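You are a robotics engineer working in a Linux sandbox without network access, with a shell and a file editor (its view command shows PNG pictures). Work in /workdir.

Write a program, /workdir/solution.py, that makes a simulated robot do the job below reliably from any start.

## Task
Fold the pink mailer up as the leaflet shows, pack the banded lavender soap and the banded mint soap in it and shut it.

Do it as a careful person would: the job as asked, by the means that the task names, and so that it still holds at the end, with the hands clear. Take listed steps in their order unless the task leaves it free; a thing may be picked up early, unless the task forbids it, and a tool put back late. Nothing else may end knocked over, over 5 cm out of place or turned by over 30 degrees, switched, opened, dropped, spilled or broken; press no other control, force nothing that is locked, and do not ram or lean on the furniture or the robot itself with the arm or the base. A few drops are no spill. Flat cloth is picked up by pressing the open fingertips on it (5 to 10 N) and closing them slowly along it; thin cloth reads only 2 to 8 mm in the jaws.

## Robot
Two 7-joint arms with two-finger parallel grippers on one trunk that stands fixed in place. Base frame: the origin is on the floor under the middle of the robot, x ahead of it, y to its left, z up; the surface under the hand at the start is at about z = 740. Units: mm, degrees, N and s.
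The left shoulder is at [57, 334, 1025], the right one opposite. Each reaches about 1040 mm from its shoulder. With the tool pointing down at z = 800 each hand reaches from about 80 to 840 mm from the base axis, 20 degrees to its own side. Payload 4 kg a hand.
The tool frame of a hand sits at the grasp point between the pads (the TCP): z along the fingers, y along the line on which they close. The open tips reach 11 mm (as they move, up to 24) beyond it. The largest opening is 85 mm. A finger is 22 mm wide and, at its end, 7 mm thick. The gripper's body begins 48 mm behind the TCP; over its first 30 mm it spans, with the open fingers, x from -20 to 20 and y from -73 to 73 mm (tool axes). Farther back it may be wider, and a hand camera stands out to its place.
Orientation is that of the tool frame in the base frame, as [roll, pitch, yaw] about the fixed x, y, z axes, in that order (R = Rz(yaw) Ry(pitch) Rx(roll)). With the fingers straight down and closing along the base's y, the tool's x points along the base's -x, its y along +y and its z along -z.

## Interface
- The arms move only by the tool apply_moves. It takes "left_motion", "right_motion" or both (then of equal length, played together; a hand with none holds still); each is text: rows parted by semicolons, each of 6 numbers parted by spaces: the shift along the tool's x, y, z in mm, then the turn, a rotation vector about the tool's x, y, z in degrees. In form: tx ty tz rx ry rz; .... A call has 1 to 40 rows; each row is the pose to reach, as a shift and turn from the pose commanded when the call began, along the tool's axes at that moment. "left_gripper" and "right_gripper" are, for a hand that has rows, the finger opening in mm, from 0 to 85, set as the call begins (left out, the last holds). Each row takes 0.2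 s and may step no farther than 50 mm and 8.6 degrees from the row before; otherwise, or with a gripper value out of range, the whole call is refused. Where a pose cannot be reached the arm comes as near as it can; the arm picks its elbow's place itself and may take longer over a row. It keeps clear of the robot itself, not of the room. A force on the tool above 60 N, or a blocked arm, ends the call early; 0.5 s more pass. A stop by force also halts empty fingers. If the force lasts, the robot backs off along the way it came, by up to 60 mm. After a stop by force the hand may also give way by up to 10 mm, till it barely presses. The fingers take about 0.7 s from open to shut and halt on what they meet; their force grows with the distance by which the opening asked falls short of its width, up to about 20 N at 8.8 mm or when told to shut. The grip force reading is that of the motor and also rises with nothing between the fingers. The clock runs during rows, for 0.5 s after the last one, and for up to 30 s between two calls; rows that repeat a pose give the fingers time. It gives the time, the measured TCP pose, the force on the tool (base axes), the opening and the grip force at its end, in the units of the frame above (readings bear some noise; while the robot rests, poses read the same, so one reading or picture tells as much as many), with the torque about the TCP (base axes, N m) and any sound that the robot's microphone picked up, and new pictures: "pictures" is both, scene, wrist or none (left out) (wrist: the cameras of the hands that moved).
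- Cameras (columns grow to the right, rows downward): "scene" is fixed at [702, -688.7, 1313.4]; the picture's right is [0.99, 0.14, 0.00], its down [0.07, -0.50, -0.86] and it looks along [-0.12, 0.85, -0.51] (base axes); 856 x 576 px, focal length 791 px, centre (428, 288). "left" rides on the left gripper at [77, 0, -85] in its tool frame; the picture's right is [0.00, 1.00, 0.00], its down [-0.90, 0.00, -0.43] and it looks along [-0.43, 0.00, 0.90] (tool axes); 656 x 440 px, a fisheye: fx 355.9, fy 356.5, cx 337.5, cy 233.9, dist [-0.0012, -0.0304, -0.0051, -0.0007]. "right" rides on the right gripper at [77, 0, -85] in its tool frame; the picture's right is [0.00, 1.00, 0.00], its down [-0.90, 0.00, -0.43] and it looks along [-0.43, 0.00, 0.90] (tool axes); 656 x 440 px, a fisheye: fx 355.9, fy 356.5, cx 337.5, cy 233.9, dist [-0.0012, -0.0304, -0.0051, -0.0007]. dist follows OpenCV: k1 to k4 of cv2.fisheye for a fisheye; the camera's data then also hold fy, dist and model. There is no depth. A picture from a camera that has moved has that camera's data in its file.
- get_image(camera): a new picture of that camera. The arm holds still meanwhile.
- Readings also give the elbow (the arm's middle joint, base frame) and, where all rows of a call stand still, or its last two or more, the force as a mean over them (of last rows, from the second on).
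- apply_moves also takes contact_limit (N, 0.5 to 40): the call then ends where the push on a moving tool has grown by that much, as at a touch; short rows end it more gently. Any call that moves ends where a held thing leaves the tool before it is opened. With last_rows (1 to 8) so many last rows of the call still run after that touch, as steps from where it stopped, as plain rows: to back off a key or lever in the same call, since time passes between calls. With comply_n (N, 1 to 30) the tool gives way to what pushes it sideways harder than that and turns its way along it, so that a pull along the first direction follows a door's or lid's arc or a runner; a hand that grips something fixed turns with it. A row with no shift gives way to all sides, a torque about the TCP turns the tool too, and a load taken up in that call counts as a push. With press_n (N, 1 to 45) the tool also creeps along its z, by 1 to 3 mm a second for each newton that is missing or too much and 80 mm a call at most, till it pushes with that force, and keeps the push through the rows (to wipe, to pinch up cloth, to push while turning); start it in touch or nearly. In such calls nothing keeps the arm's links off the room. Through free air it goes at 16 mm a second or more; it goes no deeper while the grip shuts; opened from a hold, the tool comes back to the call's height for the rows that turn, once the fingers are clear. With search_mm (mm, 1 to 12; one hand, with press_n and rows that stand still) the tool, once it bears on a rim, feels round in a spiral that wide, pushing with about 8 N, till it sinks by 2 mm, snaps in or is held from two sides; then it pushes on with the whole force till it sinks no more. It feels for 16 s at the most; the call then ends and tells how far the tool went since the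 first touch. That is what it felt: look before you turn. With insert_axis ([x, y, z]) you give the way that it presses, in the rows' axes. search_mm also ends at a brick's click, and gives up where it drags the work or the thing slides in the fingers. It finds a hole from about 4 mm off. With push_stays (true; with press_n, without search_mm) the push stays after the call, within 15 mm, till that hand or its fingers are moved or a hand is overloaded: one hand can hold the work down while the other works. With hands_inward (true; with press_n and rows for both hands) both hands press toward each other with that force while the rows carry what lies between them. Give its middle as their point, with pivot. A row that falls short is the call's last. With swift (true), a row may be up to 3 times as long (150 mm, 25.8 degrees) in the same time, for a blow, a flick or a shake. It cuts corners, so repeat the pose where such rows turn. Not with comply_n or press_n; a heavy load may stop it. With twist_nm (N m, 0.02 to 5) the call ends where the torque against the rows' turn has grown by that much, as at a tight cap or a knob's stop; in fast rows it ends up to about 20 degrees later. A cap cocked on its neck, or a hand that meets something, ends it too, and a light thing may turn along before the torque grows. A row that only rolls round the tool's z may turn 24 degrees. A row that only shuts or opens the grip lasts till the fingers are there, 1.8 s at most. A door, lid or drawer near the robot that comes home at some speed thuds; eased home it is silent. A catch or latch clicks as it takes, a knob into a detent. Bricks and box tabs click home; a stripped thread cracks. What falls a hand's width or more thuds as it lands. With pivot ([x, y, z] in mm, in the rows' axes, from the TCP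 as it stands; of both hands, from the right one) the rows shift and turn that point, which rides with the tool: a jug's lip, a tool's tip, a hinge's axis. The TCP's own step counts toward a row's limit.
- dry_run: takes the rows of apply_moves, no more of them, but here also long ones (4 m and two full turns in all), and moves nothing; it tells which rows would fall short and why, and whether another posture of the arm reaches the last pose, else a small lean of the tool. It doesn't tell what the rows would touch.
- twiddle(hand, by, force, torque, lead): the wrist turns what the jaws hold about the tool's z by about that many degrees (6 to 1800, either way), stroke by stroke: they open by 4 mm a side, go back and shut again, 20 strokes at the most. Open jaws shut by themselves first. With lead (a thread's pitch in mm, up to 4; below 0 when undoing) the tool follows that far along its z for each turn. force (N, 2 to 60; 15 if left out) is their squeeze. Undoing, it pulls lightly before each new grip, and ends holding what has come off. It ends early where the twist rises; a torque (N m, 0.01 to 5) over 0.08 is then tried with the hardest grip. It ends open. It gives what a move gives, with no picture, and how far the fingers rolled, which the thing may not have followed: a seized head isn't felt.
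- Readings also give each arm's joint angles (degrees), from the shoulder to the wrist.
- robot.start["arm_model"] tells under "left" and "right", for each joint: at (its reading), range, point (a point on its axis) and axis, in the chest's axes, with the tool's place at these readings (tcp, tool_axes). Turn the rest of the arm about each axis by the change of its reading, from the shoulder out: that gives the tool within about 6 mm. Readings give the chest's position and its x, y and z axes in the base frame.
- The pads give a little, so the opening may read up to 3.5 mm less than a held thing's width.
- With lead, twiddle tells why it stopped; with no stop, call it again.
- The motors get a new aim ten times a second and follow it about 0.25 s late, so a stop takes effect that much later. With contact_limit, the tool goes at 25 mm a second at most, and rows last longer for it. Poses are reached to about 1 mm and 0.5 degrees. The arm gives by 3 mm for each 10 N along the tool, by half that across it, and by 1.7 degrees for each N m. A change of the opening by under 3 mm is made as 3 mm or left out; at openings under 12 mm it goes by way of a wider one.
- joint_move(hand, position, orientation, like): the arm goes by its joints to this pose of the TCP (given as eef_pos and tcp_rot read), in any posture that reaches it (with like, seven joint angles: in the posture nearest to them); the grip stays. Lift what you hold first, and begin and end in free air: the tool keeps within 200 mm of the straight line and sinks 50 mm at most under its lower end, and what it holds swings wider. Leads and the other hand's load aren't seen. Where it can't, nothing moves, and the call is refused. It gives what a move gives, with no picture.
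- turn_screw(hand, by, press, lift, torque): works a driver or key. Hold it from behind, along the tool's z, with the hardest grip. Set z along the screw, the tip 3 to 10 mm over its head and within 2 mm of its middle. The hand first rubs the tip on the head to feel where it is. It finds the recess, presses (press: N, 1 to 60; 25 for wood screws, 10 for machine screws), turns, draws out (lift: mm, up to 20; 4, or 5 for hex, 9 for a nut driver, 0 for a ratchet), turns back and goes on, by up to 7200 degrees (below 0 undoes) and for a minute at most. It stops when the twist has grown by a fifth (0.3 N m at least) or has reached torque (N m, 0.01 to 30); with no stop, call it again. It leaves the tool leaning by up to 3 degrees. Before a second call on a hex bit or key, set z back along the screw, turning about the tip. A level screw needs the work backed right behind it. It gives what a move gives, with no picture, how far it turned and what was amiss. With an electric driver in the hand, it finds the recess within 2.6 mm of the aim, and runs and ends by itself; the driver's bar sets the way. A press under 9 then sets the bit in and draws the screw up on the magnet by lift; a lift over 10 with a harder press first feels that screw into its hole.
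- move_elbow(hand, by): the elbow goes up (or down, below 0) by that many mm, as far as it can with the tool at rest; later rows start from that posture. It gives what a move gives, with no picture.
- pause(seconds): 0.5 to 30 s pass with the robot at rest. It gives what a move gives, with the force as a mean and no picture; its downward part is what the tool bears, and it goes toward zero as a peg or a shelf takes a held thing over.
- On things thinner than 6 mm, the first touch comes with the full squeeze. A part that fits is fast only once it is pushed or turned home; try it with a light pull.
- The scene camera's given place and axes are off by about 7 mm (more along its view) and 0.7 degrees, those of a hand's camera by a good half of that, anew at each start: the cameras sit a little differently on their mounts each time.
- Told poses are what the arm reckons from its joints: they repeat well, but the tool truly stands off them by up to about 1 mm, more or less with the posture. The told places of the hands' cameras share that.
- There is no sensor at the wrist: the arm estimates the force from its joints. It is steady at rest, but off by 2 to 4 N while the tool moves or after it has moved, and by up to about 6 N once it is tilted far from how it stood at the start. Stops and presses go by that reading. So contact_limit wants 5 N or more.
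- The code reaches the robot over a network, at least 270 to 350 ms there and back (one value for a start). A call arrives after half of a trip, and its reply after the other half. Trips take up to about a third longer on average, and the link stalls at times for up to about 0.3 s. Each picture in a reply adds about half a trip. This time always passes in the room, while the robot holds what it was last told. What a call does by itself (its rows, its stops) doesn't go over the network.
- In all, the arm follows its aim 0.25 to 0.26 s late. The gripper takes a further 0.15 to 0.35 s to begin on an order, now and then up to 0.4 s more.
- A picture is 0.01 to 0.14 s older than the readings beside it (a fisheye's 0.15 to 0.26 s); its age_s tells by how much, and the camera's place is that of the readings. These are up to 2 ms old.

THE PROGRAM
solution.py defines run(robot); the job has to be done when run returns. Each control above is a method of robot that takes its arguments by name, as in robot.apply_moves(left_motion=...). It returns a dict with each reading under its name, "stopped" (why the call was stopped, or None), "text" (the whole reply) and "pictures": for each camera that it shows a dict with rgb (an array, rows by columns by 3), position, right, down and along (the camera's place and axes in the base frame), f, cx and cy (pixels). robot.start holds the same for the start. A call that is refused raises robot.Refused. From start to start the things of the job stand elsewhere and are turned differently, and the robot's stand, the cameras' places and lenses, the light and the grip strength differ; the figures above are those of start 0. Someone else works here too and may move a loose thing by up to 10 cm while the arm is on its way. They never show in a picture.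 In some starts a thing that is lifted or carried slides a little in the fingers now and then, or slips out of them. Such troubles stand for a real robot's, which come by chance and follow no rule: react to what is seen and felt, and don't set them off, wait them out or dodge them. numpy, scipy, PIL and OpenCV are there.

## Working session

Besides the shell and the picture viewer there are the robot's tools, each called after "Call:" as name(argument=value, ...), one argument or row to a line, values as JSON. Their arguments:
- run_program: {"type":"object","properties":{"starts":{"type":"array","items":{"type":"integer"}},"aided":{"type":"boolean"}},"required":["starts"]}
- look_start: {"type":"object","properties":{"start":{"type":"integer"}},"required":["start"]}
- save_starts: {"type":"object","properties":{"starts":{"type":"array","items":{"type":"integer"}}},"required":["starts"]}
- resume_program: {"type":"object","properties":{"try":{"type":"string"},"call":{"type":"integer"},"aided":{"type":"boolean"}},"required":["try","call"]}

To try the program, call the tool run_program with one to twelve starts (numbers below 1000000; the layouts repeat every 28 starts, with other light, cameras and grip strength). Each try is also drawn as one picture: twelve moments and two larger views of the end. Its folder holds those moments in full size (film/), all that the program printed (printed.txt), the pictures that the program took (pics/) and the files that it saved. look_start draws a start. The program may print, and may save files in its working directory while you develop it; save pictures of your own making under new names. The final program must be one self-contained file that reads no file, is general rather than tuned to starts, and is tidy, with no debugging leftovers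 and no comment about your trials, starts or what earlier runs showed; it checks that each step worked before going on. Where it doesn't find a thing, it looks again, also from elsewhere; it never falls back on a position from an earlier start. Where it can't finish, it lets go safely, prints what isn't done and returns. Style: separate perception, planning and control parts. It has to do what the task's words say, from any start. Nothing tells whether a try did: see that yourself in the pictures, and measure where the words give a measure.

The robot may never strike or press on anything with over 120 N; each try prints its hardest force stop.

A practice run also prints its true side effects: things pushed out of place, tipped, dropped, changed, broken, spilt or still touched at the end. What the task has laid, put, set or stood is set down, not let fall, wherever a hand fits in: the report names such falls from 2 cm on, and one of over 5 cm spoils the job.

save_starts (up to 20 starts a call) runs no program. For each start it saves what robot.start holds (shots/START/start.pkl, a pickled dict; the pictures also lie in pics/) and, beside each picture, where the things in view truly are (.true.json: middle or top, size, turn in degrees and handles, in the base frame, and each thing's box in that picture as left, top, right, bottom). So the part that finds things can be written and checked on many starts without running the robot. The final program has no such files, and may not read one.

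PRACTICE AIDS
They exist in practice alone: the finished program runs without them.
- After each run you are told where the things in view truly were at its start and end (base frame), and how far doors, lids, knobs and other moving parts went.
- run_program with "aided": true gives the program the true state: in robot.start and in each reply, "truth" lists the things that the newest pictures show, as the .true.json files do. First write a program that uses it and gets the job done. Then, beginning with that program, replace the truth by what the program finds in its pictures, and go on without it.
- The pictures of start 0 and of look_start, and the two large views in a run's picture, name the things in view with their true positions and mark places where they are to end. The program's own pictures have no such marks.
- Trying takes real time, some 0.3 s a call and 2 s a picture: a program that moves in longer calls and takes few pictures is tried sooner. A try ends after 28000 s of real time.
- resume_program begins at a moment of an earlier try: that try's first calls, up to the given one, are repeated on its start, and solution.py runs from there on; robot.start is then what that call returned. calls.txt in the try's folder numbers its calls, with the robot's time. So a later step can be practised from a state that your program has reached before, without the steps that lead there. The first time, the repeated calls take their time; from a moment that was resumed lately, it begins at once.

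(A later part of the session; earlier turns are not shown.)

```bash
cd /workdir && wc -l src/*.py dev/*.py && cat mk && cat src/00_head.py src/05_card.py
```

```text
   138 src/00_head.py
    96 src/05_card.py
    34 src/10_hand.py
   357 src/20_see.py
   109 src/30_arm.py
   335 src/40_strokes.py
   174 src/50_route.py
    94 src/55_steps.py
   216 src/57_sites.py
   109 src/60_control.py
   151 src/65_pilot.py
   211 src/70_job.py
    58 dev/base.py
    63 dev/dry.py
    18 dev/e1.py
    32 dev/e2.py
    42 dev/e3.py
    16 dev/e4.py
    29 dev/e5.py
     3 dev/e6.py
     3 dev/e6s.py
    19 dev/kin.py
    43 dev/klib.py
   117 dev/log.py
     1 dev/model.py
    18 dev/mont.py
    23 dev/p1.py
   189 dev/sim.py
   172 dev/steps.py
    10 dev/tr.py
    15 dev/try.py
    42 dev/whole.py
    98 dev/xlib.py
    72 dev/ylib.py
  3107 total
#!/usr/bin/env python
"""mk [state.pkl] [experiment.py]"""
import sys,glob,zlib,base64
s=''.join(open(f).read() for f in sorted(glob.glob('/workdir/src/*.py'))+['/workdir/dev/log.py'])
for a in sys.argv[1:]: s+='\nSTATE=%r\n'%base64.b64encode(zlib.compress(open(a,'rb').read())).decode() if a.endswith('.pkl') else '\n'+open(a).read()
open('/workdir/solution.py','w').write(s)
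"""Folds the pink mailer, packs the two banded soaps in it and shuts it.

Parts: geometry (frames, the card and the hand), perception (pictures to poses and angles),
planning (hand paths, arm postures, the place to work at), control (calls to the robot), the job.
Units are mm, degrees, N and s. The mailer's frame lies on the table under the middle of its base,
with x to the right and y toward the lid.
"""
from dataclasses import dataclass, field, replace
from functools import partial

import cv2
import numpy as np
from scipy import ndimage
from scipy.optimize import least_squares
from scipy.spatial.transform import Rotation

# ======================================================================================== geometry

TABLE_Z = 740.0
HANDS = ('left', 'right')
SIDE = {'left': -1, 'right': 1}
OTHER = {'left': 'right', 'right': 'left'}
OUTWARD = {'left': 180, 'right': 0}
UPRIGHT = np.eye(3)


def sin(degrees):
    return np.sin(np.radians(degrees))


def cos(degrees):
    return np.cos(np.radians(degrees))


def wrap(degrees, period=360):
    return (degrees + period / 2) % period - period / 2


def bearing(vector):
    vector = np.asarray(vector)
    return np.degrees(np.arctan2(vector[..., 1], vector[..., 0]))


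def rot(axis, degrees):
    return Rotation.from_euler(axis, degrees, degrees=True).as_matrix()


def from_rotvec(degrees):
    return Rotation.from_rotvec(degrees, degrees=True).as_matrix()


def to_rotvec(matrix):
    return Rotation.from_matrix(matrix).as_rotvec(degrees=True)


def roll_pitch_yaw(matrix):
    yaw = bearing(matrix[:, 0])
    rest = rot('z', -yaw) @ matrix
    return [float(angle) for angle in (bearing((rest[1, 1], -rest[1, 2])), bearing((rest[0, 0], -rest[2, 0])), yaw)]


def leaning(toward, degrees):
    """Rotation that tips the vertical toward a bearing."""
    return from_rotvec(np.array([-sin(toward), cos(toward), 0]) * degrees)


def pose(position=(0, 0, 0), rotation=UPRIGHT):
    result = np.eye(4)
    result[:3, :3], result[:3, 3] = rotation, position
    return result


def on_table(x, y, yaw):
    return pose((x, y, TABLE_Z), rot('z', yaw))


def place_of(frame):
    return np.array([frame[0, 3], frame[1, 3], bearing(frame[:, 0])])


def distance_between(place, other):
    """How far a point 100 mm from the middle moves at most, from one place (x, y, yaw) to another."""
    return np.linalg.norm(place[:2] - other[:2]) + 100 * abs(sin(wrap(place[2] - other[2]) / 2)) * 2


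def inverse(frame):
    return pose(-frame[:3, :3].T @ frame[:3, 3], frame[:3, :3].T)


def apply(frame, points):
    return np.asarray(points, float) @ frame[:3, :3].T + frame[:3, 3]


def placed(places, points):
    """Points of a thing's own frame for each of many places (x, y, yaw); heights stay as they are."""
    x, y, yaw = np.asarray(places, float).T[..., None]
    moved = [x + cos(yaw) * points[:, 0] - sin(yaw) * points[:, 1], y + sin(yaw) * points[:, 0] + cos(yaw) * points[:, 1]]
    return np.stack(moved + [points[:, 2] + 0 * x], -1)


def shifted(frame, x=0.0, y=0.0, z=0.0):
    return pose((x, y, z)) @ frame


def raised(frame, height):
    return shifted(frame, z=height)


def backed(frame, distance):
    """The tool pose drawn back along its fingers."""
    return frame @ pose((0, 0, -distance))


def between(first, last, share):
    turn = to_rotvec(first[:3, :3].T @ last[:3, :3])
    return pose(first[:3, 3] * (1 - share) + last[:3, 3] * share, first[:3, :3] @ from_rotvec(turn * share))


def glide(first, last, turns):
    """Poses on the straight way between two, with the hand rolled the short way round plus some full turns."""
    *_, z, w = Rotation.from_matrix(first[:3, :3].T @ last[:3, :3]).as_quat()
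    roll = wrap(2 * bearing((w, z)))
    tipped, roll = last @ pose(rotation=rot('z', -roll)), roll - 360 * turns * np.sign(roll)
    shares = np.linspace(0, 1, 2 + int(abs(roll) / 30))[1:]
    return [between(first, tipped, share) @ pose(rotation=rot('z', roll * share)) for share in shares]


def subdivide(first, poses, step, turn):
    """The poses that follow the first one, with more put in so that no step is too long."""
    result = []
    for last in poses:
        change = inverse(first) @ last
        parts = max(1, np.linalg.norm(change[:3, 3]) / step, np.linalg.norm(to_rotvec(change[:3, :3])) / turn)
        parts = int(np.ceil(parts - 1e-6))
        result += [between(first, last, (i + 1) / parts) for i in range(parts)]
        first = last
    return result

CARD = 3.0           # thickness; the creases lie in its middle
HALF_DEPTH = 54.0    # from the middle of the base to the front and the back crease
HALF_WIDTH = 88.0    # and to the side creases
WALL = 65.0
LID = 104.5
RIM = 68.2           # top of a finished side wall
SOAP = (78.0, 50.0, 19.0)
SOAPS = ('lavender', 'mint')


def cut_pattern():
    """For each panel of the flat blank: the panel that it hangs on, a point and the axis of its crease, its outline."""
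    def across(half):
        return half + [(-x, y) for x, y in half[::-1]]

    def lengthwise(half):
        return half + [(x, -y) for x, y in half[::-1]]

    panels = {
        'base': (None, (0, 0), (1, 0), across([(88, -54), (88, 54)])),
        'front wall': ('base', (0, -54), (-1, 0), across([(4, -109), (9, -113), (10, -118.5), (85, -118.5), (85, -54)])),
        'back wall': ('base', (0, 54), (1, 0), across([(85, 54), (85, 119)])),
        'lid': ('back wall', (0, 119), (1, 0), across([(77, 119), (77, 223.5)])),
        'tuck flap': ('lid', (0, 223.5), (1, 0),
                      across([(71.5, 223.5), (71.5, 262), (68.8, 272), (61.5, 279.3), (51.5, 282)]))}
    ear = [(85, 57.8), (131, 57.8), (135, 60), (135, 100), (110, 114.5), (85, 117)]
    for hand, side in SIDE.items():
        for name, parent, x, outline in (
                ('outer wall', 'base', 88, lengthwise([(88, -54.5), (153.2, -54.5)])),
                ('wall top', f'{hand} outer wall', 153.2, lengthwise([(153.2, -53), (160.1, -53)])),
                ('inner wall', f'{hand} wall top', 160.1,
                 lengthwise([(160.1, -51), (222, -48.5), (222, -38), (225, -36), (225, -20), (222, -18)])),
                ('front ear', 'front wall', 85, [(x, -y) for x, y in ear[::-1]]),
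                ('back ear', 'back wall', 85, ear),
                ('wing', 'lid', 77, [(77, 121), (97, 127), (114, 137), (126, 151), (132, 167), (132, 198), (77, 217.5)])):
            panels[f'{hand} {name}'] = (parent, (x * side, 0), (0, -side), [(x * side, y) for x, y in outline[::side]])
    return panels


class Mailer:
    """The card as hinged panels: where its base lies (x, y, yaw) and the angle of each crease."""

    PATTERN = cut_pattern()
    NAMES = list(PATTERN)

    def __init__(self, place, angles=None):
        self.place = np.array(place, float)
        self.angles = np.zeros(len(self.NAMES)) if angles is None else np.array(angles, float)

    def __getitem__(self, name):
        return self.angles[self.NAMES.index(name)]

    def bent(self, angles):
        return Mailer(self.place, [angles.get(name, now) for name, now in zip(self.NAMES, self.angles)])

    def at(self, place):
        return Mailer(place, self.angles)

    def spread(self):
        """By how much each angle may change unseen: hardly at a flat crease, more at a bent one."""
        return np.where(self.angles > 15, 4.0, 1.0) * (np.arange(len(self.NAMES)) > 0) + 1e-3

    @property
    def frame(self):
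        return on_table(*self.place)

    def panel_frames(self):
        """For each panel, what takes the middle of the flat card to the mailer's frame."""
        frames = {None: pose((0, 0, CARD / 2))}
        for (name, (parent, (x, y), (a, b), _)), c, s in zip(self.PATTERN.items(), cos(self.angles), sin(self.angles)):
            turn = np.array([[c + a * a * (1 - c), 0, b * s], [0, c + b * b * (1 - c), -a * s], [-b * s, a * s, c]])
            frames[name] = frames[parent] @ pose((x, y, 0) - turn @ (x, y, 0), turn)
        return np.array([frames[name] for name in self.NAMES])

    def locate(self, panels, points, faces=0):
        """Points of the flat card in the mailer's frame; faces is 1 for the inside, -1 for the outside."""
        flat = np.c_[points, faces * np.full(len(points), CARD / 2), np.ones(len(points))]
        return np.einsum('nij,nj->ni', self.panel_frames()[panels], flat)[:, :3]


def trace_outlines(spacing=7):
    """Points along the outlines of all panels: the panel of each, its place on the flat card, the outward direction."""
    rows = []
    for index, (*_, outline) in enumerate(Mailer.PATTERN.values()):
        for first, last in zip(np.array(outline, float), np.roll(outline, -1, axis=0)):
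            length = np.linalg.norm(last - first)
            count = max(1, round(length / spacing))
            outward = np.array([last[1] - first[1], first[0] - last[0]]) / length
            rows += [(index, *(first + (last - first) * (i + 0.5) / count), *outward) for i in range(count)]
    rows = np.array(rows)
    return rows[:, 0].astype(int), rows[:, 1:3], rows[:, 3:]


EDGE_PANELS, EDGE_POINTS, EDGE_NORMALS = trace_outlines()
```

```bash
cd /workdir && cat src/40_strokes.py
```

```text
# Hand paths are written for the right hand in the mailer's frame; the left hand plays their mirror image.
# A crease keeps about 0.6 of the angle that it was bent to, so each is bent well past a right angle.

STIFFNESS = 2.8  # N per mm with which the arm gives along the tool


@dataclass
class Move:
    """Tool poses that are played in one go."""
    poses: list
    width: float = None  # opening of the jaws, set as the move begins
    settle: int = 0      # rows at rest after the last pose
    dwell: float = 0     # seconds to stay there
    step: float = 40     # longest row; short rows also turn less
    push: float = 0      # force with which the hand should then bear down
    holds: tuple = None  # range of the opening at which the jaws should then have something between them


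def poses_of(moves):
    return [p for move in moves for p in move.poses]


def on_side(side, moves):
    return [replace(move, poses=[mirrored(p) for p in move.poses]) for move in moves] if side == 'left' else moves


class Hold:
    """Fingertips pressed down on the card."""

    def __init__(self, touch, width, force, hover=25):
        heights = (5, 1, -2, -6, -force / STIFFNESS - 1.5)
        self.touch, self.grip = touch, raised(touch, heights[-1])
        self.down = [Move([raised(touch, hover)], width),
                     Move([raised(touch, z) for z in heights], settle=1, step=25, push=force)]
        self.up = [Move([raised(touch, 10), raised(touch, hover)])]

    @classmethod
    def on_blank(cls, x, y, lean, camera, width=0, force=30, hover=25):
        touch = tool((x, y, 0), camera, leaning(0, lean), width)
        return cls(raised(touch, CARD - apply(touch, finger_outline(width))[:, 2].min()), width, force, hover)


class Edge:
    """Finger poses at the free edge of a flat panel: X runs outward from its crease, Y along it."""

    def __init__(self, x, y, outward, length, width, camera_inward):
        self.frame = pose((x, y, 0), rot('z', outward))
        self.length, self.width = length, width
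        self.facing = 1 if camera_inward else -1
        self.half = width / 2 + 7.5

    def finger(self, X, Z, which=0, up=0, yaw=0, roll=0, pitch=0, Y=0):
        """Puts a finger's inner side, up from its tip, at (X, Z); which is the finger at +Y or -Y."""
        lean = rot('y', pitch) @ rot('z', yaw) @ rot('x', roll)
        offset = (11 * self.facing, self.facing * which * self.half, -up)
        return self.frame @ tool((X, Y + which * self.half, Z), 90 + 90 * self.facing, lean, self.width, offset)

    def pry(self, lead, squeeze, rise, curl=0.0):
        """One finger lifts the edge by friction while the other stays low and then takes it on its face.

        Gives the moves and the hand's roll at their end.
        """
        yaw, X = 6 * lead, self.length

        def roll(height):
            return lead * np.degrees(np.arcsin(height / 2 / self.half))

        def spun(hand_pose, which):
            pivot = np.array([X - squeeze - curl * rise ** 2, which * self.half, rise])
            return self.frame @ pose(pivot, rot('z', -yaw)) @ pose(-pivot) @ inverse(self.frame) @ hand_pose

        meet = [self.finger(X + gap, z, lead, yaw=yaw) for gap, z in ((8, 8), (4, -0.5), (-squeeze, -0.5))]
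        lift = [self.finger(X - squeeze - curl * z * z, z - 0.5, lead, yaw=yaw, roll=roll(z)) for z in (rise / 2, rise)]
        lift.append(spun(lift[-1], lead))
        lift.append(spun(lift[-1], -lead))
        return [Move([self.finger(X + 8, 20)], self.width), Move(meet, step=6), Move(lift)], roll(rise)

    def push(self, angle, up=12, deeper=0):
        """Both fingers behind the panel when it stands at an angle."""
        radius = self.length - deeper - (up if angle > 90 else 0)
        return self.finger(radius * cos(angle) + 1.5 * sin(angle), 1.5 + radius * sin(angle) - 1.5 * cos(angle),
                           up=0 if angle > 90 else up)


class FrontWall:
    """Lifts the wall while the other hand holds close by, then creases it while that hand holds farther off."""

    def __init__(self):
        edge = Edge(35, -HALF_DEPTH, -90, 64.5, 20, camera_inward=False)
        self.lift, roll = edge.pry(-1, squeeze=8, rise=8, curl=1 / 130)
        path = [edge.finger(edge.length * cos(a) + 1.5 * sin(a) - 8, 1.5 + edge.length * sin(a) - 1.5 * cos(a),
                            1, 7, 6 * left, roll * left) for a, left in ((11, 0.75), (17, 0.5), (23, 0.25), (30, 0))]
        path += [edge.push(a, 7 + (a - 30) / 12, 7 * (90 - a) / 60) for a in np.linspace(37, 88, 8)]
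        self.lift.append(Move(path + [edge.push(a) for a in np.linspace(88, 30, 5)] + [edge.finger(66, 70)]))
        self.crease = [Move([edge.finger(68, 70), edge.finger(68, 20)], edge.width),
                       Move([edge.push(a) for a in np.linspace(30, 150, 12)], settle=1, dwell=2),
                       Move([edge.push(a) for a in np.linspace(150, 65, 8)] + [edge.finger(48, 85)])]
        self.holds = Hold.on_blank(-25, 5, 45, 90), Hold.on_blank(35, 25, 40, 90, force=25)


class BackWall:
    """Gets under the tuck flap's side edge, raises wall and lid as one, then creases the wall low down.

    The blank turns away a little under a push so far from the hold, so the finger keeps following it.
    """

    def __init__(self):
        edge = Edge(0, 250, 0, 71.5, 12, camera_inward=True)
        self.lift, roll = edge.pry(1, squeeze=4.5, rise=7, curl=1 / 50)
        under = [edge.finger(edge.length - inward, 183 * sin(a), -1, up, -6 * left, roll * left, pitch, Y=183 * (cos(a) - 1))
                 for a, up, pitch, left, inward in ((3.5, 5, 8, 0.7, 6.5), (5, 5, 22, 0.3, 7.5), (7, 8, 37, 0, 7.5),
                                                    (10, 16, 48, 0, 6))]
        beside = shifted(self.behind(20), 90)
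        self.lift += [Move(under), Move([self.behind(a) for a in (12, 20, 30, 40, 50, 60, 70, 60, 48, 37, 25)] + [beside], 0)]
        over = [self.behind(*row) for row in (
            (100, 187, 54, 48, 15), (110, 175, 54, 45, 28), (115, 140, 50, 42, 32), (120, 105, 45, 36, 35, 4),
            (126, 75, 40, 28, 35, 2), (134, 55, 30, 20, 30, 0), (141, 50, 10, 12, 0, 0), (150, 48, 5, 10, 0, 0),
            (157, 48, 5, 10, 0, 0))]
        back = over[::-1] + [self.behind(a) for a in (90, 80, 70)]
        self.crease = [Move([beside], 0), Move([self.behind(a) for a in np.linspace(20, 90, 8)] + over, settle=1, dwell=14),
                       Move(back + [shifted(back[-1], 70, 10, 10)])]
        self.holds = Hold.on_blank(-10, 8, 30, 0, force=40, hover=80), Hold.on_blank(168, 0, 20, 0, width=70, hover=80)

    @staticmethod
    def behind(angle, height=193, x=54, lean=50, toward=0, bend=6):
        """Fingers behind the wall at its angle, at a distance up from its crease; the lid bends on a little."""
        top = np.array([0, HALF_DEPTH + WALL * cos(angle), 1.5 + WALL * sin(angle)])
        along = np.array([0, cos(angle + bend), sin(angle + bend)])
        normal = np.array([0, sin(angle + bend), -cos(angle + bend)])
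        hand = tool(top + (x, 0, 0) + (height - WALL) * along, 180, leaning(toward, lean))
        return touching(hand, top, normal, lambda p: p[:, 0] < (71.5 if angle < 105 else 135))


class Pinch:
    """Holds the box by its front wall, which also sets that wall upright."""

    def __init__(self):
        def at(y):
            return tool((28, y, 16), 0, leaning(0, 18), CARD)

        self.touch = self.grip = at(-HALF_DEPTH)
        self.down = [Move([backed(at(-60), 75)], 34), Move([backed(at(-59), 35), self.grip], step=20),
                     Move([self.grip], 0, settle=3, holds=(0.7, 7)), Move([raised(self.grip, -4)])]
        self.up = [Move([self.grip], 26, settle=2), Move([backed(self.grip, 30), backed(self.grip, 85)])]


def fold_ear(end):
    """Folds the ear of the back wall (end 1) or the front wall (end -1) in."""
    wall = 85 if end > 0 else 90
    up, inward = np.array([0, end * cos(wall), sin(wall)]), np.array([0, -end * sin(wall), cos(wall)])
    root, out = np.array([85, HALF_DEPTH * end, 1.5]), np.array([1, 0, 0])

    def behind(angle):
        along, normal = cos(angle) * out + sin(angle) * inward, sin(angle) * out - cos(angle) * inward
        lean = np.interp(angle, [45, 130], [42, 32]) if end > 0 else 30
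        toward = np.interp(angle, [0, 110], [0, -50 if end > 0 else 15])
        hand = tool(root + 34 * along + 24 * up, toward, leaning(toward, lean))
        return touching(hand, root, normal, lambda p: ((p - root) @ along < 52) & ((p - root) @ up < WALL))

    path = [behind(a) for a in np.linspace(-5, 162 if end > 0 else 146, 14)]
    return [Move([backed(behind(-30), 85)], 0), Move([behind(-30)] + path, settle=1, dwell=4),
            Move(path[-2:4:-1] + [backed(path[5], 85)])]


def right_back_wall():
    """Pushes the flat wing forward: a back wall that leans out props the side wall open with its ear."""
    def at(x, y):
        return tool((x, y, 112), 0, leaning(0, 50))

    return [Move([at(170, 135)], 0), Move([at(100, 135), at(100, 79), at(100, 59)], settle=2, step=15),
            Move([at(100, 100), at(190, 100)])]


class SideWall:
    """Raises the side flap, rolls its inner wall over between the jaws and presses its tabs home."""

    def __init__(self):
        edge = Edge(HALF_WIDTH, 0, 0, 134, 12, camera_inward=True)
        self.lift, roll = edge.pry(1, squeeze=4, rise=7)
        under = [edge.finger(edge.length * cos(a) - inward, edge.length * sin(a), -1, up, -6 * left, roll * left, pitch)
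                 for a, up, pitch, left, inward in ((4.5, 5, 8, 0.7, 4), (7, 5, 20, 0.3, 3.5), (11, 8, 32, 0, 3),
                                                    (17, 14, 40, 0, 2))]
        self.lift.append(Move(under))
        rise = [self.behind(a, 12, d, 40, 180) for a, d in ((22, 50), (32, 46), (42, 42), (52, 38), (62, 35), (72, 33))]
        rise += [self.behind(80, 12, 33, 32, 180), self.behind(84, 12, 33, 30, 135, 8), self.behind(84, 12, 33, 30, 90, 15)]
        wide = 44
        over = [self.behind(91, bend, 34 - bend / 22, 25, 90, 15, wide) for bend in (15, 30, 45, 60, 75, 90)]
        over += [self.astride(42, wide, 18, 91), self.astride(34, wide, 9), self.astride(26, wide), self.astride(20, wide)]
        self.roll = [Move(rise, 0),
                     Move([self.behind(84, 12, 33, 30, 90, 15, wide * k) for k in (0.3, 0.6, 0.9, 1)], wide), Move(over)]
        shut = self.astride(20, 10)
        self.close = [Move([self.astride(20, 24)], 24, settle=2), Move([shut], 0, settle=3, holds=(3, 16)),
                      Move([shut], 24, settle=2), Move([backed(shut, 75)])]

        def above(z):
            return tool((83, 4, z), 90, rot('x', 15), offset=(11, 0, 0))

        self.seat = [Move([above(88)], 0, settle=2), Move([above(z) for z in (76, 71, 67, 63, 59)], settle=2),
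                     Move([above(70), above(100)])]
        self.moves = self.lift + self.roll + self.close + self.seat + [Move([shifted(above(140), 40, -30)])]

    @staticmethod
    def behind(angle, bend, distance, lean, camera, tilt=0, width=0):
        """The inner finger on the inner wall, at a distance from the wall top, which is bent over by so much."""
        def ray(degrees):
            return np.array([cos(degrees), 0, sin(degrees)])

        top = np.array([HALF_WIDTH, 0, 1.5]) + 65.2 * ray(angle) + 6.9 * ray(angle + bend / 2)
        along, outline = ray(angle + bend), finger_outline(width)
        hand = tool(top + distance * along, camera, rot('x', tilt) @ leaning(0, lean), width,
                    (0, -width / 2 - 3.75 if width else 0, 0))
        return touching(hand, top, ray(angle + bend - 90), lambda p: (p - top) @ along < 63,
                        outline=outline[outline[:, 1] < 0] if width else outline)

    @staticmethod
    def astride(z, width, lean=0, x=89.5):
        """Jaws around the double wall, the outer finger against it."""
        return tool((x, 0, z), 90, rot('x', 15) @ leaning(0, lean), width, (0, width / 2, 0))


def hold_on_rim():
    """Holds the box by the outer edge of a finished side wall, clear of the lid's way."""
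    hold = Hold(tool((89.6, -21, RIM), 0, leaning(0, 15), 40, (-3, 0, 0)), 40, 28)
    away = shifted(hold.touch, 60, -20, 70)
    hold.down.insert(0, Move([away], 40))
    hold.up.append(Move([away]))
    return hold


def lid_corner(lid, flap):
    """The tuck flap's crease, and the directions along the lid toward it and along the flap from it.

    The lid's angle is counted from upright, the flap's from the lid.
    """
    along_lid, along_flap = (np.array([0, -sin(a), cos(a)]) for a in (lid, lid + flap))
    return np.array([0, HALF_DEPTH, 1.5 + WALL]) + LID * along_lid, along_lid, along_flap


def fold_tuck(camera):
    """Takes the flap's side edge loosely between the jaws and rolls the hand, which puts no load on the box."""
    def fork(lid, flap, play=0, x=58):
        corner, _, along = lid_corner(lid, flap)
        return tool(corner + 26 * along + (x, 0, 0), camera, rot('x', lid + flap + play) @ rot('y', 90), 6)

    bend = [fork(min(10, flap / 2), flap, 7) for flap in np.linspace(8, 104, 13)]
    rest = [fork(1, 57, x=x) for x in (58, 90, 150)]
    return [Move([fork(0, 0, x=150)], 56), Move([fork(0, 0)]), Move([fork(0, 0)], 6, settle=4),
            Move(bend, settle=1, dwell=6), Move([fork(6, 85, 3), rest[0]]), Move(rest[:1], 26, settle=2), Move(rest[1:])]


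def fold_wing():
    def behind(angle):
        root = np.array([77, HALF_DEPTH + np.interp(angle, [70, 130], [0, 14]), 104])
        along, normal = np.array([cos(angle), -sin(angle), 0]), np.array([sin(angle), cos(angle), 0])
        toward = np.interp(angle, [0, 120], [0, -55])
        hand = tool(root + 40 * along, toward, leaning(toward, 44))
        return touching(hand, root, normal, lambda p: ((p - root) @ along < 56) & (p[:, 2] < 150))

    path = [behind(a) for a in np.linspace(-5, 172, 15)]
    return [Move([backed(behind(-35), 90)], 0), Move([behind(-35)] + path, settle=1, dwell=5),
            Move(path[-2:5:-1] + [backed(path[6], 85)])]


class Lid:
    """Carries lid and tuck flap down between two fingertips, so that the flap goes in behind the front wall.

    The jaws come down wide, to get the rear finger behind the lid however it leans.
    """

    WIDE, WIDTH = 70, 44
    X = 35

    def __init__(self, camera, tilt):
        self.camera, self.tilt = camera, tilt
        down = [self.on_flap(*row) for row in ((-2, 52, 28), (-2, 68, 31), (1, 82, 36), (6, 98, 43))]
        carry = [self.astride(a, np.interp(a, [15, 40], [112, 122]), max(0, a - 20) * 0.7) for a in np.linspace(15, 66, 10)]
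        corner, along, _ = lid_corner(66, 122)
        behind = (corner - self.tips(66, 122, 32) - rot('x', 32)[:, 1] * self.WIDTH / 2) @ along
        free = [self.on_lid(a, lean, behind) for a, lean in ((66, 22), (67, 11), (70, 0))]
        self.tuck = [Move([raised(down[0], 45)], self.WIDE), Move(down, step=15), Move(down[-1:], self.WIDTH, settle=2),
                     Move(carry), Move(free)]
        self.press = [Move([self.on_lid(a, 0, behind) for a in (75, 80, 85, 90, 93)], settle=1, dwell=10),
                      Move([self.on_lid(a, 0, behind) for a in (90, 87, 84, 80, 70)] + [raised(free[-1], 60)])]
        self.moves = self.tuck + self.press

    def hand(self, point, lean=0, width=WIDTH):
        """The lower corners of the fingertips on either side of a point."""
        return tool(point + (self.X, 0, 0), self.camera, rot('x', lean) @ rot('y', self.tilt), width,
                    (11 * cos(self.camera), 0, 0))

    def on_flap(self, lid, flap, distance):
        corner, _, along = lid_corner(lid, flap)
        return self.hand(corner + distance * along + (0, self.WIDE / 2, 2), width=self.WIDE)

    def tips(self, lid, flap, lean):
        """The point between the fingertips when the rear one is on the lid and the front one on the flap."""
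        corner, *directions = lid_corner(lid, flap)
        normals = np.array([(d[2], -d[1]) for d in directions])
        half = rot('x', lean)[1:, 1] * self.WIDTH / 2
        return np.r_[0, np.linalg.solve(normals, (normals * [corner[1:] - half, corner[1:] + half]).sum(1) + CARD / 2)]

    def astride(self, lid, flap, lean):
        return self.hand(self.tips(lid, flap, lean), lean)

    def on_lid(self, lid, lean, behind):
        corner, along, _ = lid_corner(lid, 90)
        tip = corner - behind * along + CARD / 2 * np.array([0, along[2], -along[1]])
        return self.hand(tip - rot('x', lean)[:, 1] * self.WIDTH / 2, lean)


class SoapGrip:
    """Takes a soap across its width, or across its length, in a frame whose x is the line on which the jaws close.

    The hand is tipped toward -y, which lengthens its reach and keeps it off the lid.
    """

    def __init__(self, tilt, camera, size=SOAP[1]):
        self.tilt, self.size = tilt, size
        self.grip = grip = tool((0, 0, 4 + 11 * sin(tilt)), camera, rot('x', tilt), size)
        wide = min(85, size + 30)
        self.hover = [Move([raised(grip, 110)], wide)]
        self.take = [Move([raised(grip, z) for z in (60, 40, 20, 10, 4)], step=25),
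                     Move([grip], 0, settle=3, holds=(size - 6, size + 4)), Move([raised(grip, 30)])]

    def frame(self, soap, turn):
        return on_table(soap[0], soap[1], soap[2] + turn + 90 * (self.size != SOAP[1]))

    def soap_place(self, frame):
        return place_of(frame) - (0, 0, 90 * (self.size != SOAP[1]))

    def in_box(self, half, box):
        """Where the hand lays the soap; it leans toward the middle, or its knuckles would meet the side wall."""
        laid = pose((-12, self.tilt / 5, CARD), rot('y', 18)) @ pose((-self.size / 2, 0, 0)) @ self.grip
        return box @ (laid if half == 'left' else mirrored(laid))
```

```bash
cd /workdir && cat src/10_hand.py src/55_steps.py src/60_control.py src/65_pilot.py
```

```text
def fingertip_reach(width):
    """How far the fingertips stand beyond the TCP at an opening."""
    return np.sqrt(57.5 ** 2 - (width / 2 - 5.5) ** 2) - 33


def tool(point, camera, lean=UPRIGHT, width=0, offset=(0, 0, 0)):
    """Tool pose whose fingertips (their middle, plus an offset along the tool's axes) are at a point.

    The hand points down with its camera toward a bearing, and is then tipped by the lean.
    """
    tip = np.array(offset, float) + (0, 0, fingertip_reach(width))
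    return pose(point, lean @ rot('z', camera) @ np.diag([1.0, -1, -1])) @ pose(-tip)


def finger_outline(width):
    """Points along the outer edges of both fingers, in the tool's frame."""
    back = np.arange(100.0)
    y = width / 2 + np.interp(back, [0, 37, 38, 48, 75, 88], [7.5, 7.5, 20, 31, 55 - width / 4, 64 - width / 2])
    x = np.interp(back, [37, 38, 70, 72], [11, 14, 14, 19])
    return np.vstack([np.c_[i * x, j * y, fingertip_reach(width) - back] for i in (1, -1) for j in (1, -1)])


def touching(hand_pose, point, normal, counts=None, width=0, outline=None):
    """The pose shifted along a panel's normal till the fingers just touch it; counts picks the points that can."""
    points = apply(hand_pose, finger_outline(width) if outline is None else outline)
    if counts:
        points = points[counts(points)]
    return pose(normal * (CARD / 2 - ((points - point) @ normal).min())) @ hand_pose


def mirrored(hand_pose):
    return np.diag([-1, 1, 1, 1]) @ hand_pose @ np.diag([1, -1, 1, 1])



class Stroke:
    """Moves of one hand in the frame of the thing that it works on, with what is needed to judge them."""

    ENDS_FREE = True

    def __init__(self, hand, moves, side=None):
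        self.hand, self.moves = hand, on_side(side or hand, moves)
        self.approach(Mailer((0, 0, 0)))
        balls, width = [], 0
        for move in self.moves:
            width = width if move.width is None else move.width
            body = np.vstack([np.pad(finger_outline(width)[::11], ((0, 0), (0, 1))), HAND_BALLS[4:]])
            balls += [np.c_[apply(p, body[:, :3]), body[:, 3]] for p in move.poses]
        balls = np.vstack(balls)
        self.low = np.unique(np.round(balls[balls[:, 2] - balls[:, 3] < 35] / 5), axis=0) * 5

    def approach(self, mailer):
        """Sets the path to judge by: it begins and ends above what stands up from the mailer."""
        poses = [mailer.frame @ p for p in poses_of(self.moves)]
        drop, rise = (lifted_clear(poses[i], keep_out(mailer)) for i in (0, -1))
        self.path = inverse(mailer.frame) @ key_poses([drop] + poses + [rise] * self.ENDS_FREE)


class Grasp(Stroke):
    """A hold on the mailer by one of the hands."""

    ENDS_FREE = False

    def __init__(self, hand, hold, side=None):
        super().__init__(hand, hold.down, side)
        self.release = on_side(side or hand, hold.up)
        touch, self.grip = on_side(side or hand, [Move([hold.touch, hold.grip])])[0].poses
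        width = [move.width for move in hold.down if move.width is not None][-1]
        self.feet = apply(touch, [(0, y * width / 2, fingertip_reach(width)) for y in (-1, 1)])


@dataclass
class Step:
    """A fold, with the ways to make it: each a grasp, or None, and the other hand's stroke."""
    crease: str
    ways: list
    angle: float         # at which the crease should come to rest
    least: float         # and the least that will do
    camera: float = -90  # bearing, in the mailer's frame, from which that is best seen
    along: dict = field(default_factory=dict)  # other creases that are set with it

    def is_done(self, mailer):
        return mailer[self.crease] >= self.least

    def result(self, mailer):
        return mailer.bent({**self.along, self.crease: self.angle})


class Recipe:
    """The steps of the leaflet in their order, the grasps to slide the mailer by, and the grips for a soap."""

    def __init__(self):
        def way(grasps, hand, moves):
            return grasps[OTHER[hand]], Stroke(hand, moves)

        def either(hold, moves):
            return [(Grasp(OTHER[hand], hold), Stroke(hand, moves)) for hand in HANDS]

        pinch = {hand: Grasp(hand, Pinch()) for hand in HANDS}
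        rim = {hand: Grasp(hand, hold_on_rim()) for hand in HANDS}
        front, back, side = FrontWall(), BackWall(), SideWall()
        self.walls = [Step('front wall', either(front.holds[0], front.lift), 42, 25),
                      Step('front wall', either(front.holds[1], front.crease), 86, 68),
                      Step('back wall', either(back.holds[0], back.lift), 30, 16),
                      Step('back wall', either(back.holds[1], back.crease), 76, 62)]
        self.walls += [Step(f'{hand} {name} ear', [way(pinch, hand, fold_ear(end))], 82, 55, -90 * end)
                       for hand in ('right', 'left') for name, end in (('back', 1), ('front', -1))]
        self.walls.append(Step('back wall', [way(pinch, 'left', right_back_wall())], 85, 74))
        self.walls += [Step(f'{hand} outer wall', [way(grasps, hand, side.moves)], 90, 82,
                            along={f'{hand} wall top': 92, f'{hand} inner wall': 88, f'{hand} front ear': 90,
                                   f'{hand} back ear': 90, 'front wall': 89, 'back wall': 88})
                       for hand, grasps in (('left', pinch), ('right', rim))]
        self.lid = [Step('tuck flap', [way(rim, hand, fold_tuck(camera)) for hand in HANDS for camera in (0, 180)], 56, 40)]
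        self.lid += [Step(f'{hand} wing', [way(rim, hand, fold_wing())], 102, 80) for hand in ('right', 'left')]
        self.lid.append(Step('lid', [(None, Stroke(hand, Lid(camera, tilt).moves))
                                     for hand in HANDS for camera in (180, 0) for tilt in (30, 12)], 90, 84,
                             along={'tuck flap': 88, 'left wing': 90, 'right wing': 90}))
        mailer = Mailer((0, 0, 0))
        for step in self.walls + self.lid:
            for stroke in [stroke for way in step.ways for stroke in way if stroke]:
                stroke.approach(mailer)
            mailer = step.result(mailer)
        self.pinches = list(pinch.values())
        self.presses = [Grasp(hand, Hold.on_blank(120, 0, lean, camera, 85, force=16), side)
                        for lean in (0, 25, -25) for hand in HANDS for side in SIDE for camera in (0, 180)]
        self.packing_grips = [SoapGrip(8, -90), SoapGrip(29, 90)]
        self.fetching_grips = [SoapGrip(tilt, 90, size) for size in SOAP[1::-1] for tilt in (0, 20, 35, 50)]

# ========================================================================================= control


class Trouble(Exception):
    """A step didn't go as it should."""


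class Hands:
    """Moves the hands through absolute poses and keeps the robot's last readings."""

    def __init__(self, robot):
        self.robot, self.reading = robot, robot.start
        self.commanded = {hand: self.measured(hand) for hand in HANDS}
        self.aim = dict(self.commanded)
        self.width = {hand: round(self.reading[hand + '_grip_width']) for hand in HANDS}
        self.heard = ''

    def measured(self, hand):
        return pose(self.reading[hand + '_eef_pos'], rot('xyz', self.reading[hand + '_tcp_rot']))

    def joints(self, hand):
        return np.array(self.reading[hand + '_joint angles'])

    def opening(self, hand):
        return self.reading[hand + '_grip_width']

    def give(self, hand):
        """How far the hand is pushed off its aim."""
        return self.measured(hand)[:3, 3] - self.aim[hand][:3, 3]

    def call(self, control, **arguments):
        try:
            self.reading = getattr(self.robot, control)(**arguments)
        except self.robot.Refused as refusal:
            raise Trouble(f'the robot refused a move: {refusal}') from refusal
        self.heard += self.reading.get('heard') or ''
        if self.reading['stopped']:
            self.commanded = {hand: self.measured(hand) for hand in HANDS}
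        return self.reading['stopped']

    def move(self, hand, poses, width=None, settle=0, step=40, carrying=False):
        """Takes a hand through poses in the base frame, while the other keeps its place and its push."""
        rows = subdivide(self.aim[hand], poses, step, min(8, step)) + poses[-1:] * settle
        interruptions = 0
        while rows:
            rows = subdivide(self.commanded[hand], rows[:1], 45, 8) + rows[1:]
            batch, rows = rows[:40], rows[40:]
            arguments = {hand + '_motion': self.rows_text(hand, batch)}
            if width not in (None, self.width[hand]):
                arguments[hand + '_gripper'] = self.width[hand] = width
            other = OTHER[hand]
            if self.commanded[other] is not self.aim[other]:
                arguments[other + '_motion'] = self.rows_text(other, [self.aim[other]] * len(batch))
            self.commanded.update({hand: batch[-1], other: self.aim[other]})
            stopped = self.call('apply_moves', **arguments)
            self.aim[hand] = self.commanded[hand]
            if 'out of reach' in self.reading['text']:
                self.aim[hand] = self.commanded[hand] = self.measured(hand)
                raise Trouble(f'the {hand} hand fell short of a pose')
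            if stopped:
                interruptions += 1
                if carrying or 'left the tool' not in stopped or interruptions > 3:
                    self.aim = dict(self.commanded)
                    raise Trouble(stopped)
                rows = batch[int(stopped.split('row ')[1].split()[0]) - 1:] + rows

    def rows_text(self, hand, poses):
        changes = [inverse(self.commanded[hand]) @ p for p in poses]
        return '; '.join(' '.join(f'{v:.3f}' for v in (*c[:3, 3], *to_rotvec(c[:3, :3]))) for c in changes)

    def play(self, hand, moves, frame, carrying=False):
        for move in moves:
            self.move(hand, [frame @ p for p in move.poses], move.width, move.settle, move.step, carrying)
            if move.holds and not move.holds[0] <= self.opening(hand) <= move.holds[1]:
                raise Trouble(f'the {hand} jaws stopped at {self.opening(hand):.0f} mm')
            if move.push:
                missing = move.push / STIFFNESS - self.give(hand)[2]
                if missing > 6:
                    raise Trouble(f'the {hand} hand found nothing to press on')
                if missing > 1.5:
                    self.move(hand, [raised(self.aim[hand], -missing)])
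            if move.dwell:
                self.call('pause', seconds=move.dwell)

    def lower(self, hand, goal):
        """Goes down to a pose, or till what the hand carries touches; gives the height that is left."""
        for _ in range(2):
            rows = self.rows_text(hand, subdivide(self.commanded[hand], [goal], 5, 8))
            self.commanded[hand] = goal
            stopped = self.call('apply_moves', contact_limit=8, **{hand + '_motion': rows})
            self.aim[hand] = self.commanded[hand]
            left = self.measured(hand)[2, 3] - goal[2, 3]
            if not stopped or left < 5:
                break
        return left

    def swing(self, hand, goal, joints):
        """Goes by the joints, through free air, to a pose in a given posture."""
        self.aim[hand] = self.commanded[hand] = goal
        stopped = self.call('joint_move', hand=hand, position=goal[:3, 3].tolist(), like=joints.tolist(),
                            orientation=roll_pitch_yaw(goal[:3, :3]))
        if stopped:
            self.aim = dict(self.commanded)
            raise Trouble(stopped)

    def picture(self, camera):
        return self.robot.get_image(camera=camera)['pictures'][camera]



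class Pilot:
    """Takes the hands from one piece of work to the next, and keeps track of the mailer and the soaps."""

    def __init__(self, robot):
        self.start, self.hands = robot.start, Hands(robot)
        self.cameras = {name: Camera(name) for name in ('scene',) + HANDS}
        self.planner = Planner(robot.start, Room())
        self.mailer = Mailer((500, 0, -90))
        self.soaps = {}  # places of the soaps that lie on the table
        self.grasp = self.grasp_place = None

    def view(self, camera):
        return View(self.hands.picture(camera), self.cameras[camera])

    def holds(self, hand):
        return self.grasp is not None and self.grasp.hand == hand

    def balls(self, hand):
        return self.planner.arms[hand].balls(self.hands.joints(hand))

    def travel(self, hand, poses, carrying=False, make_room=True, passing=None):
        """Brings a hand over the first of some poses, in a posture that suits them all."""
        hands, planner, other = self.hands, self.planner, OTHER[hand]

        def trip():
            return Trip(hand, hands.joints(hand), hands.aim[hand], poses, self.mailer, self.balls(other), self.holds(other),
                        passing)

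        way = planner.straight_way(trip())
        if way:
            hands.move(hand, way, step=45, carrying=carrying)
            if planner.suits(trip(), hands.joints(hand), way[-1]) > 14:
                return
        route = planner.route(trip())
        if route.score < 12 and make_room and not self.holds(other) and self.rest(other, make_room=False):
            route = planner.route(trip())
        if route.score < -25:
            raise Trouble(f'the {hand} arm has no free way')
        if route.rise[2, 3] > hands.aim[hand][2, 3] + 1:
            hands.move(hand, [route.rise], step=45, carrying=carrying)
        for goal, joints in route.swings:
            hands.swing(hand, goal, joints)

    def rest(self, hand, make_room=True):
        """Takes a hand out of the way; tells whether it had to move."""
        goal = self.planner.resting_pose(hand, self.mailer.place)
        moves = np.linalg.norm(goal[:3, 3] - self.hands.aim[hand][:3, 3]) > 60
        if moves:
            self.travel(hand, [goal], make_room=make_room)
        return moves

    def perform(self, stroke, then=(), passing=None):
        frame = self.mailer.frame
        poses = [frame @ p for p in poses_of(stroke.moves)] + list(then)
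        self.travel(stroke.hand, poses + [frame @ stroke.path[-1]] * stroke.ENDS_FREE, passing=passing)
        self.hands.play(stroke.hand, stroke.moves, frame)

    def take(self, grasp, then=(), passing=None):
        if self.release() == OTHER[grasp.hand]:
            self.rest(OTHER[grasp.hand])
        self.perform(grasp, then, passing)
        self.grasp, self.grasp_place = grasp, self.mailer.place

    def release(self):
        """Lets go of the mailer; gives the hand that held it."""
        grasp, self.grasp = self.grasp, None
        if grasp:
            self.hands.play(grasp.hand, grasp.release, on_table(*self.grasp_place))
        return grasp and grasp.hand

    def view_from_above(self, hand, target, camera, height=340):
        others = self.balls(OTHER[hand]) if self.holds(OTHER[hand]) else None
        self.travel(hand, [self.planner.look_pose(hand, target, camera, height, others)])
        if self.hands.width[hand] < 60:
            self.hands.move(hand, [self.hands.aim[hand]], 85)
        return self.view(hand)

    def look(self, hand, camera=-90, crease=None):
        """Brings the mailer's place and angles, and the soaps' places, up to date; gives the hand's view."""
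        for turn in (0, 90, -90):
            middle = self.mailer.locate(EDGE_PANELS, EDGE_POINTS).mean(0) * (0, 0.7, 0) + (20 * SIDE[hand], 0, 0)
            views = [self.view_from_above(hand, apply(self.mailer.frame, middle)[:2], self.mailer.place[2] + camera + turn),
                     self.view('scene')]
            mailer = find_mailer(views, self.mailer, crease)
            if mailer:
                self.mailer = self.mailer.at(mailer.place).bent({crease: mailer[crease]} if crease else {})
                for name, place in self.soaps.items():
                    seen = locate_soap(views, name, self.planner.room, place)
                    self.soaps[name] = place if seen is None else seen
                return views[0]
        raise Trouble("the mailer doesn't look as it should")

    def survey(self):
        """Finds the blank, then views it from all round to calibrate the cameras and to map the table."""
        cameras = list(self.cameras.values())
        views = [View(picture, self.cameras[name]) for name, picture in self.start['pictures'].items()]
        for hand in HANDS:
            self.hands.move(hand, [raised(self.hands.aim[hand], TABLE_Z + 370 - self.hands.aim[hand][2, 3])], step=45)
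        for hand, y in (('left', 250), ('right', -250), ('left', 550), ('right', -550)):
            blank = find_blank(views, cameras)
            if blank:
                self.mailer = blank
                views = self.view_all_round()
                blank = find_blank(views, cameras)
                if blank and all(EdgeMatch(view, blank, 3).misses < 40 for view in views):
                    self.mailer = blank
                    self.planner.room = Room(views, blank)
                    found = {name: locate_soap(views, name, self.planner.room) for name in SOAPS}
                    self.soaps = {name: place for name, place in found.items() if place is not None}
                    return
            for camera in cameras:
                camera.error = np.zeros(6)
            views = [self.view_from_above(hand, np.array([500, y]), 0, 380), self.view('scene')]
        raise Trouble("the flat mailer wasn't found")

    def view_all_round(self):
        middle = apply(self.mailer.frame, (0, 60, 0))[:2]
        ahead, views = bearing(middle), []
        self.rest('right')
        for hand in HANDS:
            for distance, way, camera in ((0, 0, 180), (170, 0, 0), (150, 90, 90)):
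                way = ahead - SIDE[hand] * way
                target = middle + distance * np.array([cos(way), sin(way)])
                views.append(self.view_from_above(hand, target, ahead - SIDE[hand] * camera, 380))
            self.rest(hand)
        return views + [self.view('scene')]

    def search_soap(self, name):
        """Looks for a soap where it was last seen, and then all round the mailer."""
        last = self.soaps.pop(name, None)
        middle = self.mailer.place[:2]
        targets = [] if last is None else [last[:2]]
        for target in targets + [middle + shift for shift in ((0, 230), (0, -230), (220, 0))]:
            hand = min(HANDS, key=lambda hand: np.linalg.norm(target - self.planner.arms[hand].shoulder[:2]))
            views = [self.view_from_above(hand, target, bearing(target), 360), self.view('scene')]
            place = locate_soap(views, name, self.planner.room)
            if place is not None:
                self.soaps[name] = place
                return
        raise Trouble(f"the {name} soap wasn't found")

    def come_free(self):
        """After a trouble: opens the jaws a little and draws the hands back the way that they point."""
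        for hand in HANDS:
            now = self.hands.measured(hand)
            if not self.holds(hand) and now[2, 3] < TABLE_Z + 250:
                self.hands.move(hand, [self.hands.aim[hand]], min(85, round(self.hands.opening(hand)) + 12), settle=2)
                self.hands.move(hand, [backed(now, 80)], step=20)
        self.release()
```

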